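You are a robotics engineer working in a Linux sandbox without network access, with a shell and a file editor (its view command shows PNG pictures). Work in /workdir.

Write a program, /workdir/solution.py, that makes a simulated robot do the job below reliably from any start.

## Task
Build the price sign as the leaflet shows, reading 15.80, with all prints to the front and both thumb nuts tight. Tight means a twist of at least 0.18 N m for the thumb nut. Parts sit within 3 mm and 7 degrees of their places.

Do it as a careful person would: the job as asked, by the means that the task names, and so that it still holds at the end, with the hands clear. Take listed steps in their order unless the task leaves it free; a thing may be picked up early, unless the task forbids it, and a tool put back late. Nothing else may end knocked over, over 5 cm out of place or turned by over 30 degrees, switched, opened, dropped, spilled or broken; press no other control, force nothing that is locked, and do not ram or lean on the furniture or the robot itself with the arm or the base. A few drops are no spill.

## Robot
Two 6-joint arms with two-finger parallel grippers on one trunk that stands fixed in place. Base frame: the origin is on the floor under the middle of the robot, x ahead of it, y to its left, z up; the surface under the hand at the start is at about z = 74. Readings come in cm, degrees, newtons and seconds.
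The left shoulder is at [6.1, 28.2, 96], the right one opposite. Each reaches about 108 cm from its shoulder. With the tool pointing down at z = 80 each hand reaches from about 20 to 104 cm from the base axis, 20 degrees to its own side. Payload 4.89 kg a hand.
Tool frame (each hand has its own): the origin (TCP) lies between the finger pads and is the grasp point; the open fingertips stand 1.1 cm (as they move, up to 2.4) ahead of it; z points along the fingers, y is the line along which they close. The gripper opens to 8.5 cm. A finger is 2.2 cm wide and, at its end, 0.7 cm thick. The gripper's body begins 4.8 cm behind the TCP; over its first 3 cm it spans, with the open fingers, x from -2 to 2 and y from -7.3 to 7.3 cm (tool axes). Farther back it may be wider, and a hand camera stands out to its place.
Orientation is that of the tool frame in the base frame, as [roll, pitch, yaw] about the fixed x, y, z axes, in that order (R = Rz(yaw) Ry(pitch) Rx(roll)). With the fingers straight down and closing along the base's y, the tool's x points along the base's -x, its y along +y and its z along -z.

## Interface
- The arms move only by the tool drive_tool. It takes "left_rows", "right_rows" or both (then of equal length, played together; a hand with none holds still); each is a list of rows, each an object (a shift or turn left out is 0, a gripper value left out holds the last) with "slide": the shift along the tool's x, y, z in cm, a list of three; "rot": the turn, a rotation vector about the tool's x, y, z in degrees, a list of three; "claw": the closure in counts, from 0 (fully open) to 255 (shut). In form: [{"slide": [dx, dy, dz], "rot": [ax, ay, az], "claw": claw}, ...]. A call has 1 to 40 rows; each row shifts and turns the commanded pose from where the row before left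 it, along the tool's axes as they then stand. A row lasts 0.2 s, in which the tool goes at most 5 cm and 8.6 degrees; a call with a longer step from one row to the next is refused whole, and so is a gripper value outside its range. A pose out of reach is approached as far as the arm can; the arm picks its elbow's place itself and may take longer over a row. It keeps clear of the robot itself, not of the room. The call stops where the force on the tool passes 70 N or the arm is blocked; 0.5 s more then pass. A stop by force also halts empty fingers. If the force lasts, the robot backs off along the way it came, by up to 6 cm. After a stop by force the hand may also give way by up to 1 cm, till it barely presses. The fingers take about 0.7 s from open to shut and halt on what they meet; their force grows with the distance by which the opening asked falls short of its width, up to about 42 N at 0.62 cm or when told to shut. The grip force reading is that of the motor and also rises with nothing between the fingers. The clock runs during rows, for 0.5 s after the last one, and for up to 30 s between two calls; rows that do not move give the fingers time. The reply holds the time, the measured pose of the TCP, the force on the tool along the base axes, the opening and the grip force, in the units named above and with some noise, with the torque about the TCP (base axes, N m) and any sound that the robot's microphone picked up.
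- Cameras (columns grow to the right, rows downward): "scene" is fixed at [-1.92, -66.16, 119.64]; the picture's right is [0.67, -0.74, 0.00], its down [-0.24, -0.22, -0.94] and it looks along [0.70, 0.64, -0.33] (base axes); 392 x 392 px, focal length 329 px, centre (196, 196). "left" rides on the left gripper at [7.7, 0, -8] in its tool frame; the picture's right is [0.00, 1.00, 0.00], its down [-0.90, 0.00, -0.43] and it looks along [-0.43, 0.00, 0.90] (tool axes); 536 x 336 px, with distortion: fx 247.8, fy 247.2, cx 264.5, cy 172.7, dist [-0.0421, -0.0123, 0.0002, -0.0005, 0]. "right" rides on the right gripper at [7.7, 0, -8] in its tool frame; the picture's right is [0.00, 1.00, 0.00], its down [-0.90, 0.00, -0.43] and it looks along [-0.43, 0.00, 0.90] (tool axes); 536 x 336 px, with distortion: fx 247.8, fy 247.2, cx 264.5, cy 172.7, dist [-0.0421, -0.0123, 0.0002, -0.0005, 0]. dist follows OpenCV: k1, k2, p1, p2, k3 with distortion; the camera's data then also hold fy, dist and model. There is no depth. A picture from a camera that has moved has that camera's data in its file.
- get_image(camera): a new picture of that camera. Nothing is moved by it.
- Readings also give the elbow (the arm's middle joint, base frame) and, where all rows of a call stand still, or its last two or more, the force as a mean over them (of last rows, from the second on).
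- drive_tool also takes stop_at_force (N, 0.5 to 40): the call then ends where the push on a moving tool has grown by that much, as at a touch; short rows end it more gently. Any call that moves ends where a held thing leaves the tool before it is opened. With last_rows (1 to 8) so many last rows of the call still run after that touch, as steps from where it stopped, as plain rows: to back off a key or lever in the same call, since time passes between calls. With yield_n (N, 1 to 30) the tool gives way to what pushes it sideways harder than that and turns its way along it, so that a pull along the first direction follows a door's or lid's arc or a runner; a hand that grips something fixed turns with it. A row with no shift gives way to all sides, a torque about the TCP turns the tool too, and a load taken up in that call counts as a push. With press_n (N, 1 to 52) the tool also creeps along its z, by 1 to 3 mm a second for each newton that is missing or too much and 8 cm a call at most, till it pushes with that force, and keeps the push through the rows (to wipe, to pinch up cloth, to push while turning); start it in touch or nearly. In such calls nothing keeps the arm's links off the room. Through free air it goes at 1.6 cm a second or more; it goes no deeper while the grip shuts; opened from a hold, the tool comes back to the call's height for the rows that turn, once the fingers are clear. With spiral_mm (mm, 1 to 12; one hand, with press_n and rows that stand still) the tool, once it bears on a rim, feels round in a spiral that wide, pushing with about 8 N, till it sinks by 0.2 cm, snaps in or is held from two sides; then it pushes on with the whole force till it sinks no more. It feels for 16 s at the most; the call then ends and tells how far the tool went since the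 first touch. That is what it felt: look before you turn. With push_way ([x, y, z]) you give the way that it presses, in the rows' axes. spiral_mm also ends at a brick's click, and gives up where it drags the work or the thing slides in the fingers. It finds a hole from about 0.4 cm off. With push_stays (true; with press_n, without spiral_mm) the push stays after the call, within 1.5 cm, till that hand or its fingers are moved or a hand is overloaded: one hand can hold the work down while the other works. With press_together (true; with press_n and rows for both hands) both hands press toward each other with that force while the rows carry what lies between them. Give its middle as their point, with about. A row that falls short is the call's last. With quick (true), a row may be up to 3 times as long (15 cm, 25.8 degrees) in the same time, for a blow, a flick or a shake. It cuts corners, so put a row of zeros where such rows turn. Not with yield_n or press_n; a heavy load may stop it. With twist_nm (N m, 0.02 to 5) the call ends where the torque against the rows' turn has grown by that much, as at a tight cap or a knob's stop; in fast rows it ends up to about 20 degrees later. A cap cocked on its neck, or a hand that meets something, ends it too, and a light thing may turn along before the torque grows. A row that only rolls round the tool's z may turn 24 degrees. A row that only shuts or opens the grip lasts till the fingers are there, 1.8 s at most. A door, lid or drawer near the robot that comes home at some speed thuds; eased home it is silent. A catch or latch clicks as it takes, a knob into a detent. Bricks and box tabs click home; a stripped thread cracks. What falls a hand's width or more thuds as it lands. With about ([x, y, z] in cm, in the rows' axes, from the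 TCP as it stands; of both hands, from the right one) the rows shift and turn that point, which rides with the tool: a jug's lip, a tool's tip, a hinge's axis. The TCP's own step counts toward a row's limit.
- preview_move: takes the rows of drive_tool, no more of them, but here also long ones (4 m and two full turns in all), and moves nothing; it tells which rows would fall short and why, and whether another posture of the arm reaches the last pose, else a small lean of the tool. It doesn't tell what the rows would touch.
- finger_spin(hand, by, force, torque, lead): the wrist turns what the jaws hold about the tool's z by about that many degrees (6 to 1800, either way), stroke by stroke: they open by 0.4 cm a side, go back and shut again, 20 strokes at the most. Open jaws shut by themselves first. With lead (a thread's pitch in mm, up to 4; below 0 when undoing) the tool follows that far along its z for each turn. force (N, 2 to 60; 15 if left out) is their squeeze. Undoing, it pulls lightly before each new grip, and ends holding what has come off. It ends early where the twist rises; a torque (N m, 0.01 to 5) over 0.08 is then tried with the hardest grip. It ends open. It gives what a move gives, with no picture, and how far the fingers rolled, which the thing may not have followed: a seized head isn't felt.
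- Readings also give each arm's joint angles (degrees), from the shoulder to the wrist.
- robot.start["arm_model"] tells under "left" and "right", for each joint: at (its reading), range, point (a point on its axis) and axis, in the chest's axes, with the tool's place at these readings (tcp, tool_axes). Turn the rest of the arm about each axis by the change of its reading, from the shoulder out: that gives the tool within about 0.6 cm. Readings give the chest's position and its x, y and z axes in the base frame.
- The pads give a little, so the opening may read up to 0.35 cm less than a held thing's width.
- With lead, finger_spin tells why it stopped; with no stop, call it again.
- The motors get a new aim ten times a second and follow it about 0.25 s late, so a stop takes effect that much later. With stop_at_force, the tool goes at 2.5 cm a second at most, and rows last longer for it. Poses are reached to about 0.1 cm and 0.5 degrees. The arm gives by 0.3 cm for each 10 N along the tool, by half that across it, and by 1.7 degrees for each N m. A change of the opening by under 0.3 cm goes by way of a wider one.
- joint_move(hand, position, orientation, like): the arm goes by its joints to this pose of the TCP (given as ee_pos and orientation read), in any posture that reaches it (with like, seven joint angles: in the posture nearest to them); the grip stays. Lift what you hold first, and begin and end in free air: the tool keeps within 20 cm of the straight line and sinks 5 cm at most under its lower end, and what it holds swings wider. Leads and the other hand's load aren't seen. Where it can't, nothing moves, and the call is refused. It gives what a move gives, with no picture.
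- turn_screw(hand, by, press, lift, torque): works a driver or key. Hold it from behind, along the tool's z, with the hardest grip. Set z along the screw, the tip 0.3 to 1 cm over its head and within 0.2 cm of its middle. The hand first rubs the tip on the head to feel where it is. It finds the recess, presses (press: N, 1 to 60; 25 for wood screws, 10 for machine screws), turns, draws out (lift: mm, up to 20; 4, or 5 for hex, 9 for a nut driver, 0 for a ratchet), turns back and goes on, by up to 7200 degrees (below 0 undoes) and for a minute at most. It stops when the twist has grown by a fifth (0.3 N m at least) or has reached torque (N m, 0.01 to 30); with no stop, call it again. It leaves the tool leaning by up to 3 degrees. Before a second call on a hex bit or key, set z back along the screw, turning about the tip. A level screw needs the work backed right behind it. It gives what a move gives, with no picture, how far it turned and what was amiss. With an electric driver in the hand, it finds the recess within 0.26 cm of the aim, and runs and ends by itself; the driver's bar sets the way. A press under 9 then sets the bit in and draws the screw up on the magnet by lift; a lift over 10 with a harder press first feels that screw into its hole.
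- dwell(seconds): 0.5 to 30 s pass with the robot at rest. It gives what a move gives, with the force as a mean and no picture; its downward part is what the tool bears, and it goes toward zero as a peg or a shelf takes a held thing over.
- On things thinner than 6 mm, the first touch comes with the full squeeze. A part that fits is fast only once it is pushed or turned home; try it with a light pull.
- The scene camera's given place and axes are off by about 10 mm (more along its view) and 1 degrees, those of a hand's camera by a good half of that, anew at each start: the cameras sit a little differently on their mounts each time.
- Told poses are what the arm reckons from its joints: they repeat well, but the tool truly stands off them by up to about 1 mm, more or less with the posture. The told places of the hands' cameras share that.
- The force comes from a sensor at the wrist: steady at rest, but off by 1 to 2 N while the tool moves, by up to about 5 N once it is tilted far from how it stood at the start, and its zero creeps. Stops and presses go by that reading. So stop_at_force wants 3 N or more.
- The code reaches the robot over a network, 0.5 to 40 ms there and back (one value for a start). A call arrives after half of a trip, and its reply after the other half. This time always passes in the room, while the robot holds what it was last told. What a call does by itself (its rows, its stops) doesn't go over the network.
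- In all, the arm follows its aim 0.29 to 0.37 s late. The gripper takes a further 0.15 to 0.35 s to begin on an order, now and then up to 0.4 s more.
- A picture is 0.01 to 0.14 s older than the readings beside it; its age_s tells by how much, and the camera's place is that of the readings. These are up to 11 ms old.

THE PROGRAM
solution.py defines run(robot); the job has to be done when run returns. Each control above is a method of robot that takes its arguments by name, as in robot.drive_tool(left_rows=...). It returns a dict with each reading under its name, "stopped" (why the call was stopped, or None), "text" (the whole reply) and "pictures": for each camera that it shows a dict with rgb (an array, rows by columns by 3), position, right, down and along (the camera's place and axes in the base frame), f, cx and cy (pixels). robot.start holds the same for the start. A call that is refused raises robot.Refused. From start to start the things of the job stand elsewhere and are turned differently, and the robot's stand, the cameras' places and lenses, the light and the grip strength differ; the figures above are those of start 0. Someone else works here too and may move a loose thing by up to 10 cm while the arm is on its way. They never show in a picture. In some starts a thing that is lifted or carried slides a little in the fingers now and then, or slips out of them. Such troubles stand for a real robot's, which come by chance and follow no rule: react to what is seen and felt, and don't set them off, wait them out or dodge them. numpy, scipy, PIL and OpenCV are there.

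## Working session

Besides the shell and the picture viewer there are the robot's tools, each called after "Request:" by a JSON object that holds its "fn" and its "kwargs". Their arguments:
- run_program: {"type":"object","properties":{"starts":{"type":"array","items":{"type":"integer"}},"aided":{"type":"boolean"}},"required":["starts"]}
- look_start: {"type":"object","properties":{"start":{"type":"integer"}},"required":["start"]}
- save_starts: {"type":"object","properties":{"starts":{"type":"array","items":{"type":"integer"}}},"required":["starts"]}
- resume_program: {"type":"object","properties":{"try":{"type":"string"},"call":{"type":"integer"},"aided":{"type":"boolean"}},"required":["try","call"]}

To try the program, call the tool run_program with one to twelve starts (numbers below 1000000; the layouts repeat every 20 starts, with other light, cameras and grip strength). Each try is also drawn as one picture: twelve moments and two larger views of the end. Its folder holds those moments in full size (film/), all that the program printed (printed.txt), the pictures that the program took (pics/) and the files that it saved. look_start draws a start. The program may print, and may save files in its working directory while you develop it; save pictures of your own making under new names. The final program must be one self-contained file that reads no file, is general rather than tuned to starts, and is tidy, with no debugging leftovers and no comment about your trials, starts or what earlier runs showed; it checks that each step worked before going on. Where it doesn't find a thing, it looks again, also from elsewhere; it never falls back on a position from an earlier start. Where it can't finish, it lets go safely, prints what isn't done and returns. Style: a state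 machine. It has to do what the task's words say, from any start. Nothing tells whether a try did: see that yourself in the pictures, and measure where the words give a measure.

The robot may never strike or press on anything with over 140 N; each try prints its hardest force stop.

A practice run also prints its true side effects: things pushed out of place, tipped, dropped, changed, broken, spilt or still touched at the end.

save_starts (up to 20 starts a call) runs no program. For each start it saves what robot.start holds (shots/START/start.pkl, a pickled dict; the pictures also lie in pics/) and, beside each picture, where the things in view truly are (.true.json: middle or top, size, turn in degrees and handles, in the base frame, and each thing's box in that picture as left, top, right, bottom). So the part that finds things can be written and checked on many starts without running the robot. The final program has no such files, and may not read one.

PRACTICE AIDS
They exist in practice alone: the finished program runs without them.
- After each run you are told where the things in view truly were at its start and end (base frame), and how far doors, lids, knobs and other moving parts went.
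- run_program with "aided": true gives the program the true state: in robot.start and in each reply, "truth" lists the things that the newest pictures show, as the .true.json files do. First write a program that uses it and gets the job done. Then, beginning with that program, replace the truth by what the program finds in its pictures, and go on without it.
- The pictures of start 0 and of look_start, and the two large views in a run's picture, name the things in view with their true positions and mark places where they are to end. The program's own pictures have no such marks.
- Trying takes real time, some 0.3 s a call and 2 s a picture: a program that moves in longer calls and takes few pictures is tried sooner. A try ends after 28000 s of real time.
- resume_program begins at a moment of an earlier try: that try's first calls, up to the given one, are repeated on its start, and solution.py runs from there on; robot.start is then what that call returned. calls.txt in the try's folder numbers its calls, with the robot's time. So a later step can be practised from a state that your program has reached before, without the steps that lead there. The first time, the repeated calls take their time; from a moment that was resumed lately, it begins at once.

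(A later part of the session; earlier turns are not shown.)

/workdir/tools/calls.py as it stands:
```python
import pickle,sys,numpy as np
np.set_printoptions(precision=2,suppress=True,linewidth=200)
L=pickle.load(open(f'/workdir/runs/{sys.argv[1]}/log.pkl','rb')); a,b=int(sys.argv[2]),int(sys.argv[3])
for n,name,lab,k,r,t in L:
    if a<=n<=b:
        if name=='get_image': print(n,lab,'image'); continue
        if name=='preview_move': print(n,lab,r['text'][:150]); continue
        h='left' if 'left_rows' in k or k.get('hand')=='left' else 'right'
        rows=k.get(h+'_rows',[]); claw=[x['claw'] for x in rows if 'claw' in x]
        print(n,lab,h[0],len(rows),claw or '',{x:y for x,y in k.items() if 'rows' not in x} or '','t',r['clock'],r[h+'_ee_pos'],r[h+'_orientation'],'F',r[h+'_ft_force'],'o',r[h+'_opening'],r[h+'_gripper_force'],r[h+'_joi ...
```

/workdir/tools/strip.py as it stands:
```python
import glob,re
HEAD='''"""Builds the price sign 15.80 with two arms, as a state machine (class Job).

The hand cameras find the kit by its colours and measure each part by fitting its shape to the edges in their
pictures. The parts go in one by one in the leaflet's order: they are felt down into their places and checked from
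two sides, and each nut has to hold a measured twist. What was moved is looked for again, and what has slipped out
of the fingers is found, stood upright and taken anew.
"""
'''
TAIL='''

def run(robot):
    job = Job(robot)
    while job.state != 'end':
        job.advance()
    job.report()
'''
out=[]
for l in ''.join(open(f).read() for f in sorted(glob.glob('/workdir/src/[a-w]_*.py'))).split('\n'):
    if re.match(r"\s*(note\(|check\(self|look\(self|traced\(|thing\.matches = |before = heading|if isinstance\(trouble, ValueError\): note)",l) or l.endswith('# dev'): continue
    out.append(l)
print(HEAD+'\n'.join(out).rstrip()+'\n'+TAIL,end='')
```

```bash
cd /workdir && grep -n -B3 -A3 "askew\|inspect 8" runs/070_start186/notes.txt | grep -e "inspect 8" -e verify | cut -c1-160 | head -20; python3 tools/calls.py 070_start196 896 914 j | cut -c1-220; grep -v -e "^    trace" runs/070_start196/notes.txt | awk '/^\[896/{f=1} f' | cut -c1-200 | head -30
```

```text
121:    inspect 8 0.66 [-0.31  0.03 -0.61 -4.05  0.67  0.11] err -0.07 -0.07 0.00 yaw -0.3 tilt 0
145:    inspect 8 0.61 [-0.34  0.03 -0.55 -4.27  1.31  0.23] err -0.02 0.03 0.00 yaw -0.2 tilt 0
167:    inspect 8 0.63 [-0.34  0.02 -0.53 -3.92  1.38  0.25] err 0.09 0.03 0.00 yaw -0.3 tilt 0
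189:    inspect 8 0.65 [-0.31  0.04 -0.6  -4.36  0.77  0.29] err -0.01 0.02 0.00 yaw -0.4 tilt 0
211:    inspect 8 0.63 [-0.17 -0.02  0.11  0.77  1.66  0.47] err 0.01 0.04 0.00 yaw -0.3 tilt 0
286:    inspect 8 0.58 [ 0.35  0.08 -0.34 -1.9  -1.14 -0.38] err -0.05 -0.01 0.00 yaw -0.5 tilt 0
896 hand_over board image
897 approach board l 1 [172]  t 1300.3 [46.08, -10.1, 118.27] [-179.9, 11.9, -179.6] F [-0.1, 2.1, 0.3] o 2.77 0.0 [43.7, 17.0, 0.0, 67.4, 93.1, 98.1, 43.5] 
898 approach board every row is in reach
899 approach board l 14   t 1303.8 [48.02, -10.01, 112.21] [-179.9, 0.1, 90.5] F [-0.2, 2.1, 0.1] o 2.77 0.0 [39.5, 22.6, 0.0, 65.6, 88.2, 89.9, -50.0] 
900 approach board image
901 grasp board l 1 [201]  t 1305.2 [48.03, -10.01, 112.2] [-179.9, 0.0, 90.5] F [0.3, 2.2, 0.1] o 1.75 0.1 [39.5, 22.6, 0.0, 65.6, 88.2, 89.9, -50.0] 
902 grasp board l 3  {'stop_at_force': 8} t 1306.9 [48.09, -10.08, 109.8] [-179.9, 0.0, 90.5] F [0.2, 2.3, 0.2] o 1.75 0.1 [39.5, 22.8, 0.0, 68.9, 91.6, 89.9, -50.0] 
903 grasp board l 6  {'stop_at_force': 8} t 1308.8 [48.1, -10.09, 108.28] [-179.8, 0.0, 90.5] F [0.2, 2.2, 0.2] o 1.75 0.0 [39.5, 22.9, 0.0, 71.0, 93.8, 89.9, -50.0] 
904 grasp board l 1   t 1309.6 [48.0, -10.03, 108.18] [-179.9, 0.0, 90.5] F [0.6, 2.2, 0.2] o 1.75 0.2 [39.5, 22.8, 0.0, 71.3, 94.0, 89.9, -50.0] 
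905 grasp board l 1 [255]  t 1311.1 [47.99, -10.03, 108.17] [-179.6, 0.0, 90.4] F [-0.1, 2.1, 0.0] o 0.42 30.5 [39.4, 22.9, 0.0, 71.1, 93.7, 89.7, -50.2] 
906 part_hands board r 1 [13]  t 1312.4 [49.43, -15.77, 104.58] [89.9, 0.2, -86.2] F [-6.1, -0.1, 0.1] o 8.09 0.0 [11.8, 51.9, 0.0, 49.4, 11.2, 82.0, -90.3] 
907 part_hands board r 7  {'stop_at_force': 30} t 1315.9 [56.42, -15.35, 104.61] [90.0, 0.2, -86.2] F [-6.9, 0.8, 0.2] o 8.09 0.0 [11.1, 68.4, 0.0, 17.3, -4.3, 82.7, -90.2] 
908 part_hands board l 4  {'stop_at_force': 12} t 1318.2 [48.15, -9.93, 111.93] [179.8, -1.0, 91.3] F [4.3, 1.8, -5.4] o 0.46 30.0 [39.7, 23.0, 0.0, 65.4, 87.9, 90.9, -49.0] 
909 part_hands board every row is in reach
910 part_hands board r 40   t 1327.0 [39.15, -45.6, 115.96] [164.8, -9.9, -158.6] F [-1.3, -0.4, -0.2] o 8.09 0.0 [-31.2, -14.6, 0.0, 97.3, 64.8, 88.4, -51.5] 
911 part_hands board r 11   t 1329.9 [33.06, -48.07, 111.89] [179.9, 0.2, -180.0] F [-1.4, -0.8, 0.8] o 8.09 0.1 [-41.8, -35.4, 0.0, 117.4, 82.1, 89.8, -41.8] 
912 carry board every row is in reach
913 carry board l 8   t 1332.2 [63.61, 4.04, 104.78] [-179.5, 0.2, 88.3] F [0.5, 2.3, 0.0] o 0.42 29.8 [22.1, 26.4, 0.0, 70.8, 96.9, 89.7, -69.6] 
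914 carry board image
[896] 1298s approach board
    above ('left', 0, 0, 0) 1.69 0.76 0.64 err 0.07 -0.05 -0.12 yaw -0.4 tilt 1
[900] 1304s grasp board
    gripped 0.42 30.5 [-0.1  2.1  0. ]
[905] 1311s part_hands board
    HEARD 907 ['the right upper arm leant on something, up to 4 N']
    HEARD 908 ['the right upper arm leant on something, up to 5 N']
    HEARD 910 ['the right upper arm leant on something, up to 5 N']
[911] 1330s carry board
    confirm 0.94
    EVENT 914 carry board carried: board held err -0.47 0.01 -0.13 yaw -0.3 tilt 17 [94.0, 108.2] open 0.42
    base 1.0 err -0.11 0.10 0.00 yaw 0.1 tilt 0
[914] 1332s insert board
    stopped None [0.2 1.7 3. ] [ 0.4  -0.03  0.  ] [-0.12  0.    6.01  0.2   0.9  -0.13]
    tipping 0.42
    stopped None [0.4 1.9 2.9] [ 0.34 -0.03  0.01] [-0.06 -0.01  6.    0.2   0.6  -0.13]
    tipping 0.36
    stopped None [-0.2  1.8  3.2] [ 0.39 -0.01  0.  ] [-0.13  0.02  6.01  0.    0.5   0.07]
    tipping 0.4
    stopped stopped in row 3 (le [0.2 2.1 1.3] [ 0.   -0.01 -0.02] [0.05 0.01 3.7  0.1  0.   0.07]
    tipping 0.02
    stopped None [-0.1  1.7  3.9] [ 0.45 -0.01  0.  ] [-0.09  0.02  6.01 -0.    0.8   0.07]
    tipping 0.46
    stopped None [0.1 2.1 2.5] [ 0.38  0.02 -0.  ] [-0.12 -0.05  5.98 -0.2   0.7   0.07]
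    tipping 0.4
    stopped None [0.  1.5 3.8] [ 0.47  0.01 -0.01] [-0.2   0.    5.95 -0.    0.7   0.07]
    tipping 0.48
    SETBACK insert the board does not go in
[1097] 1566s put_back board
    stopped stopped in row 23 (l [0.1 1.3 1.5] [-0.29 -0.02  0.01] [ 0.01 -0.02  0.05  0.2   0.1   0.2 ]
```

```bash
cd /workdir; cat final.sh; wc -l src/*.py; ls v
```

```text
#!/bin/bash
# final.sh: the program without the development lines -> solution.py
cd /workdir; python tools/strip.py > solution.py && python tools/lint2.py solution.py && python -c "import ast;ast.parse(open('solution.py').read())" && wc solution.py
    82 src/a_geom.py
   177 src/b_vision.py
   197 src/c_fit.py
   101 src/d_parts.py
   416 src/e_arm.py
   123 src/f_map.py
   325 src/g_scene.py
   221 src/h_stray.py
   149 src/k_pinch.py
   661 src/m_job.py
   315 src/n_rescue.py
    38 src/p_end.py
   159 src/z_dev.py
  2964 total
a.png
b.png
basep.pkl
faces.pkl
faces.png
final_034.py
final_057.py
inhand.png
leaf.png
m.png
m209.png
src_038
src_047
src_050
src_057
src_064
src_ctx3
src_ctx4
star.png
ver.png
```

```bash
cd /workdir; cat src/e_arm.py
```

```text
# ---------------------------------------------------------------- arms

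ROOM, TIGHT_ROOM = 1.5, 0.6
SAG = 2.0
SENSOR_LEVER = 0.14
TOUCH_TORQUE = 0.12
SWING_ORDERS = ((0.5, 0.5, 0.5, 0.5, 0.5, 0.5), (0.6, 0, 0, 0, 0, 0), (0, 1, 1, 1, 1, 1))
FELL_SHORT = 'it fell short'


class Trouble(Exception):
    """A step did not go as planned."""


def say(*words):
    print(*words, flush=True)


class Chain:
    """The joints of one arm."""

    def __init__(self, model, chest):
        self.used = [k for k, axis in enumerate(model['axis']) if any(axis)]
        self.rest, self.range = (np.array(model[key], float)[self.used] for key in ('at', 'range'))
        self.points = apply(chest, np.array(model['point'])[self.used])
        self.axes = np.array(model['axis'], float)[self.used] @ chest[:3, :3].T
        self.axes /= np.linalg.norm(self.axes, axis=1, keepdims=True)
        self.tool = chest @ frame(model['tcp'], Rotation.from_matrix(np.array(model['tool_axes']).T).as_matrix())
        self.range[:, 0] += 3
        self.range[:, 1] -= 3
        self.range[2, 0] += 9

    def forward(self, joints):
        turns = Rotation.from_rotvec(self.axes * np.radians(joints - self.rest)[:, None]).as_matrix()
        R, t = np.eye(3), np.zeros(3)
        points, axes = np.empty((6, 3)), np.empty((6, 3))
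        for k in range(6):
            points[k], axes[k] = R @ self.points[k] + t, R @ self.axes[k]
            R = R @ turns[k]
            t = points[k] - R @ self.points[k]
        return frame(t, R) @ self.tool, points, axes

    def solve(self, goal, joints):
        """The joints next to the given ones that reach the goal, and their places; None if there are none."""
        for _ in range(25):
            T, points, axes = self.forward(joints)
            error = np.r_[goal[:3, 3] - T[:3, 3], 20 * cv2.Rodrigues(goal[:3, :3] @ T[:3, :3].T)[0].ravel()]
            if np.abs(error).max() < 0.05:
                inside = (joints > self.range[:, 0]).all() and (joints < self.range[:, 1]).all()
                return (joints, points) if inside else None
            J = np.r_[np.cross(axes, T[:3, 3] - points).T, 20 * axes.T]
            step = np.degrees(np.linalg.solve(J.T @ J + 0.5 * np.eye(6), J.T @ error))
            joints = joints + step * min(1.0, 25 / np.abs(step).max())
        return None


def hand_balls(opening):
    """The hand, its camera and its wrist as balls (x, y, z, radius) in the tool frame."""
    tip, y = finger_tip(opening), opening / 2
    half = [(x, y + 0.35, tip - z, 0.38) for x in (-0.75, 0.75) for z in (0.38, 1.2, 2.1, 3.0)]
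    half += [(0, y + 0.6, tip - z, 0.85) for z in (1.6, 2.8)]
    half += [(x, y + 1.1, tip - 4.4, 1.1) for x in (-1, 1)]
    half += [(0, min(y + 2.8, 5.8), tip - 5.8, 1.6), (0, 5.2, -7.8, 2.0), (0, 2.8, -6.9, 2.0)]
    half += [(side * x, out, -8.9, 1.3) for side in (-1, 1) for x, out in ((3.9, 1.0), (2.8, 2.9))]
    balls = half + [(x, -y, z, r) for x, y, z, r in half]
    balls += [(0, 0, -z, 4.1) for z in (11.7, 14.5, 17.5, 20.5)]
    return np.array(balls + [(0, 0, -6.9, 2.0), (8.1, 0, -9.0, 2.4), (5, 0, -11, 1.6)])


def bounds(solids):
    """The lowest and the highest corner of a box round the solids."""
    signs = np.array([(x, y, z) for x in (-1, 1) for y in (-1, 1) for z in (-1, 1)])
    corners = np.vstack([apply(s.pose, signs * s.half) for s in solids])
    return corners.min(0), corners.max(0)


def body_balls(body, sag=0.0):
    """A body as small balls, lengthened downward by sag."""
    low, high = bounds(body.solids)
    low[2] -= sag
    grid = np.meshgrid(*(np.linspace(a + 0.15, b - 0.15, max(2, int((b - a) / 1.2) + 1)) for a, b in zip(low, high)))
    points = apply(body.pose, np.stack(grid, -1).reshape(-1, 3))
    return np.c_[points, np.full(len(points), 0.15)]


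class Obstacles:
    """Boxes to keep clear of, and the table."""

    def __init__(self, bodies, floor):
        boxes = [(b.pose @ b.solids[0].pose, *bounds([s.moved(inv(b.solids[0].pose)) for s in b.solids]))
                 for b in bodies]
        frames = np.array([inv(T @ frame((low + high) / 2)) for T, low, high in boxes]).reshape(-1, 4, 4)
        self.turns, self.shifts = frames[:, :3, :3].transpose(0, 2, 1), frames[:, None, :3, 3]
        self.halves = np.array([(high - low) / 2 for _, low, high in boxes]).reshape(-1, 1, 3)
        self.floor = floor

    def distances(self, points):
        outside = np.abs(points.reshape(-1, 3) @ self.turns + self.shifts) - self.halves
        distance = np.linalg.norm(np.maximum(outside, 0), axis=2) + np.minimum(outside.max(2), 0)
        return distance.min(0, initial=99.0).reshape(points.shape[:-1])

    def clearance(self, balls):
        return (self.distances(balls[:, :3]) - balls[:, 3]).min()

    def clearances(self, poses, balls):
        """The least distance of the balls from the boxes and the floor, for each of the poses."""
        points = balls[:, :3] @ poses[:, :3, :3].transpose(0, 2, 1) + poses[:, None, :3, 3]
        return (np.minimum(self.distances(points), points[..., 2] - self.floor) - balls[:, 3]).min(1)

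    def height(self, balls, cruise):
        return (balls[:, 2] - balls[:, 3]).min() - max(self.floor, TABLE_HEIGHT + cruise)


def pieces(bodies):
    """Each solid of the bodies as a body of its own."""
    return [Body([s], body.pose) for body in bodies for s in body.solids]


def between(A, B, count):
    """count poses from A to B, without A."""
    spin = Rotation.from_matrix(A[:3, :3].T @ B[:3, :3]).as_rotvec()
    return [frame(A[:3, 3] + (B[:3, 3] - A[:3, 3]) * k / count,
                  A[:3, :3] @ Rotation.from_rotvec(spin * k / count).as_matrix()) for k in range(1, count + 1)]


def line(A, B, stride=3.5, swing=8.0):
    distance, angle = gap(A, B)
    return between(A, B, max(1, int(np.ceil(max(distance / stride, angle / swing) - 1e-6))))


def rows_through(start, poses):
    """The rows through the poses, and where they end. Rows count in hundredths; each makes up for the one before."""
    rows = []
    for T in poses:
        step = frame_step(inv(start) @ T)
        slide, rot = step[:3].round(2), np.degrees(step[3:]).round(2)
        rows.append({'slide': slide.tolist(), 'rot': rot.tolist()})
        start = start @ step_frame(np.r_[slide, np.radians(rot)])
    return rows, start


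def heading(T):
    """The turn of a hand about the vertical; 0 has its camera toward the robot."""
    return float(np.degrees(np.arctan2(-T[0, 1], T[1, 1])))


def sweep(A, B, about):
    """Poses from A to B on a straight line, turning by the given angle about the vertical."""
    lean = frame(rot=(turn('z', -about) @ B)[:3, :3], pos=B[:3, 3])
    distance, angle = gap(A, lean)
    count = max(1, int(np.ceil(max(distance / 3.5, (angle + abs(about)) / 8.0))))
    return [frame(T[:3, 3], turn('z', about * (k + 1) / count)[:3, :3] @ T[:3, :3])
            for k, T in enumerate(between(A, lean, count))]


class Arm:
    """One arm with its hand and camera."""

    def __init__(self, robot, side):
        self.robot, self.side = robot, side
        start = robot.start
        self.chain = Chain(start['arm_model'][side], frame(start['chest position'], np.array(start['chest axes']).T))
        self.read(start)
        self.aim = self.pose
        self.load, self.held_width = None, 0.0
        picture = robot.get_image(camera=side)['pictures'][side]
        axes = Rotation.from_matrix(np.column_stack([picture[k] for k in ('right', 'down', 'along')])).as_matrix()
        self.camera = Camera(picture, inv(self.pose) @ frame(picture['position'], axes))

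    def read(self, reply):
        def value(name):
            return np.array(reply[f'{self.side}_{name}'], float)

        self.pose = frame(value('ee_pos'), Rotation.from_euler('xyz', value('orientation'), degrees=True).as_matrix())
        self.opening, self.force = float(value('opening')), value('ft_force')
        self.squeeze, self.text = float(value('gripper_force')), reply['text']  # dev
        self.torque = value('torque') + np.cross(SENSOR_LEVER * self.pose[:3, 2], self.force)
        self.joints = value('joint angles')[self.chain.used]
        self.stopped = reply['stopped']

    def look(self):
        rgb = self.robot.get_image(camera=self.side)['pictures'][self.side]['rgb']
        masks = finger_solids(self.opening)
        if self.load is not None:
            masks += [Solid('unknown', self.load.pose @ s.pose, s.half + 0.1, s.is_round) for s in self.load.solids]
        return View(self.camera, rgb, self.pose, masks)

    def drive(self, rows, **options):
        self.read(self.robot.drive_tool(**{f'{self.side}_rows': rows}, **options))
        if self.stopped:
            self.aim = self.pose
        if self.lost_load:
            raise Trouble('the part slipped out of the fingers')

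    @property
    def lost_load(self):
        return self.load is not None and self.opening < self.held_width / 2

    def follow(self, path, **options):
        """Go through the poses, one a row. False if something stopped the arm."""
        for first in range(0, len(path), 40):
            rows, self.aim = rows_through(self.aim, path[first:first + 40])
            self.drive(rows, **options)
            if self.stopped:
                return False
            distance, angle = gap(self.aim, self.pose)
            if distance > 1.0 or angle > 3.0:
                self.aim, self.stopped = self.pose, FELL_SHORT
                return False
        return True

    def slide(self, goal, stride=3.5, **options):
        return self.follow(line(self.aim, goal, stride), **options)

    def feel(self, goal, force=6.0, stride=0.1):
        """Creep to the goal. False if the hand met something on the way."""
        return self.slide(goal, stride, stop_at_force=force)

    def probe(self, goal):
        """Creep to the goal by short calls. A touch at one end of a long part turns it in the fingers with hardly
        any force, but shows in the torque at the wrist. False if the part met something."""
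        free = self.torque
        return all(self.feel(T) and abs((self.torque - free) @ self.pose[:3, 1]) < TOUCH_TORQUE
                   for T in line(self.aim, goal, 0.3))

    def rise(self, height, stride=1.5):
        """Go straight up, also from a touch."""
        self.insist(self.slide(shift(z=height) @ self.aim, stride, stop_at_force=30))

    def settle(self, goal, point=(0, 0, 0), within=0.03):
        """Work against the joints' friction till the point (tool frame) is at its goal, seen from above."""
        for attempt in range(8):
            miss = apply(goal, point) - apply(self.pose, point)
            spin = Rotation.from_matrix(goal[:3, :3] @ self.pose[:3, :3].T).as_rotvec()
            square = np.degrees(np.abs(spin)).max() < 0.25 + 0.03 * attempt
            if square and np.hypot(*miss[:2]) < within * (1 + 0.1 * attempt) and abs(miss[2]) < 0.12:
                break
            gain = 1.0 if np.linalg.norm(miss) > 0.15 else 0.7
            centre = frame(apply(self.aim, point))
            nudge = step_frame(np.r_[gain * miss, (0.0 if square else gain) * spin])
            self.insist(self.slide(centre @ nudge @ inv(centre) @ self.aim, 1.0))

    def open(self, width, wait=0):
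        self.drive([{'claw': int(np.clip(round((8.53 - width) / 0.0334), 0, 255))}] + [{}] * wait)

    def shut(self):
        self.drive([{'claw': 255}])

    def balls(self, T, joint_places, opening=None, load=None):
        """The arm as balls. The forearm's end gets a wider berth where it comes down among the things."""
        balls = hand_balls(self.opening if opening is None else opening)
        if load is not None:
            balls = np.vstack([balls, load])
        elbow, wrist, cross = joint_places[2:5]
        links = [(*(wrist + (elbow - wrist) * k / 5), 5.0 if k < 5 else 7.5) for k in range(1, 6)]
        links += [(*wrist, np.interp(wrist[2] - TABLE_HEIGHT, (17, 21), (9, 5)))]
        links += [(*p, 4.8) for p in (cross, (cross + wrist) / 2, apply(T, (0, 0, -24.2)))]
        return np.vstack([np.c_[apply(T, balls[:, :3]), balls[:, 3]], links])

    def reach(self, goal):
        """The joints and their places at the goal; None if it is out of reach."""
        joints = self.joints.copy()
        bearing = np.degrees(np.arctan2(*(goal[:2, 3] - self.chain.points[0, :2])[::-1]))
        pan = bearing * self.chain.axes[0, 2]
        roll = wrap(pan - heading(goal) * self.chain.axes[0, 2])
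        joints[[0, 1, 2, 3, 4, 5]] = pan, 15, 90, 105, 90, np.clip(roll, -150, 150)
        for extra in (0, -360, 360):
            found = self.chain.solve(goal, joints + [0, 0, 0, 0, 0, extra])
            if found is not None or abs(roll) < 130:
                break
        return found

    def room(self, path, obstacles, joints, enough=-99.0, opening=None, cruise=0.0):
        """The least clearance along the path, and the joints at its end; (-99, None) if it can't be followed.
        With an opening, it is that of an empty hand."""
        load = None if self.load is None or opening is not None else body_balls(self.load, SAG)
        least = 99.0
        for T in path:
            found = self.chain.solve(T, joints)
            if found is None and gap(T, self.aim)[0] < 4:
                found = self.joints, self.chain.forward(self.joints)[1]
            if found is None:
                return -99.0, None
            joints = found[0]
            balls = self.balls(T, found[1], opening, load)
            least = min(least, obstacles.clearance(balls), obstacles.height(balls, cruise) + 1.0)
            if least < enough:
                break
        return least, joints

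    def can_pinch(self, tool, opening, obstacles, room):
        """Whether the open hand has that much room to go in to the pose, and can rise from there."""
        there = self.reach(tool)
        return there is not None and self.reach(shift(z=6) @ tool) is not None and \
            self.room([tool, tool @ shift(z=-6)], obstacles, there[0], opening=opening)[0] > room

    def can_follow(self, path):
        """Whether the robot finds the path in reach and clear of its own body."""
        poses = [path[k] for k in np.unique(np.linspace(0, len(path) - 1, 40).round().astype(int))]
        return 'short' not in self.robot.preview_move(**{f'{self.side}_rows': rows_through(self.aim, poses)[0]})['text']

    def route(self, goal, obstacles, then=(), margin=ROOM):
        """A free path to the goal, from which the arm can go on through the poses in then; None if there is none."""
        paths = chain(islice(self.arches(goal, obstacles, margin), 3), islice(self.swings(goal, obstacles, margin), 3))
        return next((path for path in paths if self.can_follow(path + list(then))), None)

    def arches(self, goal, obstacles, margin):
        """The free paths to the goal that go up, across (round things, if need be) and down."""
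        there = self.reach(goal)
        if there is None or max(lean_of(self.aim), lean_of(goal)) > 78:
            return
        start = self.aim
        about = wrap(heading(goal) - heading(start))
        wanted = ((there[0][0] - self.joints[0]) - (there[0][5] - self.joints[5])) * self.chain.axes[0, 2]
        about += 360 * round((wanted - about) / 360)
        first = min(margin, self.room([start], obstacles, self.joints)[0] - 0.15)
        last = min(margin, self.room([goal], obstacles, there[0])[0] - 0.15)
        if last < 0:
            return
        span = goal[:2, 3] - start[:2, 3]
        aside = np.array([-span[1], span[0]]) / max(np.linalg.norm(span), 1e-6)
        lowest = min(start[2, 3], goal[2, 3])
        cruise = 0 if np.linalg.norm(span) < 2 else 9 if self.load is None else 2.5
        options = [(rise, cap, bow) for rise in (0, 3, 6, 9, 12, 16, 20, 25, 31) for cap in (99, 9, 3)
                   for bow in (0, -7, 7, -14, 14) if cap == 99 or cap < rise]
        for rise, cap, bow in sorted(options, key=lambda o: o[0] + 1.5 * abs(o[2]) + 6 * (o[1] < 99)):
            high, over = (shift(z=np.clip(lowest + rise - T[2, 3], 0, cap)) @ T for T in (start, goal))
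            across = sweep(high, over, about)
            if bow or cap < 99:
                half = (len(across) + 1) // 2
                middle = shift(*(aside * bow), max(0, lowest + rise - across[half - 1][2, 3])) @ across[half - 1]
                part = about * half / len(across)
                across = sweep(high, middle, part) + sweep(middle, over, about - part)
            legs = [(line(start, high), first, 0), (across, margin, cruise), (line(over, goal), last, 0)]
            joints, path, previous = self.joints, [], start
            for leg, enough, height in legs:
                fine = [T for A, B in zip([previous] + leg, leg) for T in line(A, B, 1.8, 8.5)]
                least, joints = self.room(fine, obstacles, joints, enough, cruise=height)
                if joints is None or least < enough:
                    break
                if max(gap(previous, leg[-1])) > 1e-3:
                    path += leg + [leg[-1]]
                previous = leg[-1]
            else:
                yield path or [goal]

    def posture(self, goal):
        """The joints for a pose in which the tool may point any way; None if there are none."""
        pan = np.degrees(np.arctan2(*(goal[:2, 3] - self.chain.points[0, :2])[::-1])) * self.chain.axes[0, 2]
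        tries = (self.chain.solve(goal, np.array([pan, 15, 95, bend, 90, roll]))
                 for bend in (110, 30, 190) for roll in (0, -90, 90, -160, 160))
        return next((found[0] for found in tries if found is not None and abs(found[0][4] - 90) < 55), None)

    def swings(self, goal, obstacles, margin):
        """For a hand that leans far: the free paths by evenly turning joints to the goal, or to above it and down."""
        if max(lean_of(self.aim), lean_of(goal)) < 35:
            return
        here = np.clip(self.joints, self.chain.range[:, 0] + 0.5, self.chain.range[:, 1] - 0.5)
        enough = min(margin, self.room([self.aim], obstacles, self.joints)[0] - 0.15)
        for rise, shares in product((0, 10, 22), SWING_ORDERS):
            there = self.posture(shift(z=rise) @ goal)
            if there is not None:
                via = here + (there - here) * shares
                turns = [joints for A, B in ((here, via), (via, there))
                         for joints in np.linspace(A, B, int(np.abs(B - A).sum() / 8) + 2)[1:]]
                poses = [self.chain.forward(joints)[0] for joints in turns] + [goal]
                path = [T for A, B in zip([self.aim] + poses, poses) for T in line(A, B)]
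                third, later = len(path) // 3, max(enough, 0.3)
                least, joints = self.room(path[:third], obstacles, self.joints, enough)
                if least >= enough and self.room(path[third:], obstacles, joints, later)[0] >= later:
                    yield path

    def draw_up(self, height, obstacles):
        """Raise the empty hand. From the end of its reach on, it rises toward the shoulder, if that way is free."""
        top = shift(z=height) @ self.aim
        straight = list(takewhile(lambda T: self.chain.solve(T, self.joints), line(self.aim, top, 1.5)))
        if self.follow(straight, stop_at_force=30) and gap(self.aim, top)[0] > 0.3:
            inward, places = self.chain.points[0, :2] - top[:2, 3], self.chain.forward(self.joints)[1]
            slant = line(self.aim, shift(*(10 * inward / np.linalg.norm(inward))) @ top, 1.5)
            if all(obstacles.clearance(self.balls(T, places)) > 0.3 for T in slant):
                self.follow(slant, stop_at_force=15)

    def get_clear(self, obstacles):
        """If the arm stands close to something, take it a short way to where it has more room."""
        here, options = self.room([self.aim], obstacles, self.joints)[0], []
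        for way in ((0, 0, 8), (0, 8, 0), (0, -8, 0), (-8, 0, 0), (8, 0, 0)) if here < ROOM else ():
            path = line(self.aim, shift(*way) @ self.aim, 1.5)
            least, joints = self.room(path, obstacles, self.joints)
            if least > here - 0.15:
                options.append((self.room(path[-1:], obstacles, joints)[0], path))
        room, path = max(options, key=lambda option: option[0], default=(here, None))
        if room > here + 1:
            self.follow(path, stop_at_force=15)

    def back_off(self, distance):
        self.insist(self.slide(self.aim @ shift(z=-distance), 1.0, stop_at_force=30))

    def travel(self, goal, obstacles, *others):
        """Go to the goal or, if there is no free way to it, to one of the others."""
        for margin, T in product((ROOM, TIGHT_ROOM), (goal, *others)):
            path = self.route(T, obstacles, margin=margin)
            if path is not None:
                return self.insist(self.follow(path) or gap(self.pose, T)[0] < 2.5)
        raise Trouble(f'the {self.side} arm has no free way to {np.round(goal[:3, 3], 1)}')

    def insist(self, arrived):
        if not arrived:
            raise Trouble(f'the {self.side} arm was stopped: {self.stopped}')

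    def facing(self, target, yaw, distance, lean=0.0, above=8.0):
        """The tool pose from which the camera sees the target at that distance, a little above the picture's middle."""
        R = turn('z', yaw) @ turn('y', lean) @ DOWN
        ray = np.array([0, -np.sin(np.radians(above)), np.cos(np.radians(above))])
        return frame(np.asarray(target) - apply(R @ self.camera.mount, ray * distance), R[:3, :3])
```

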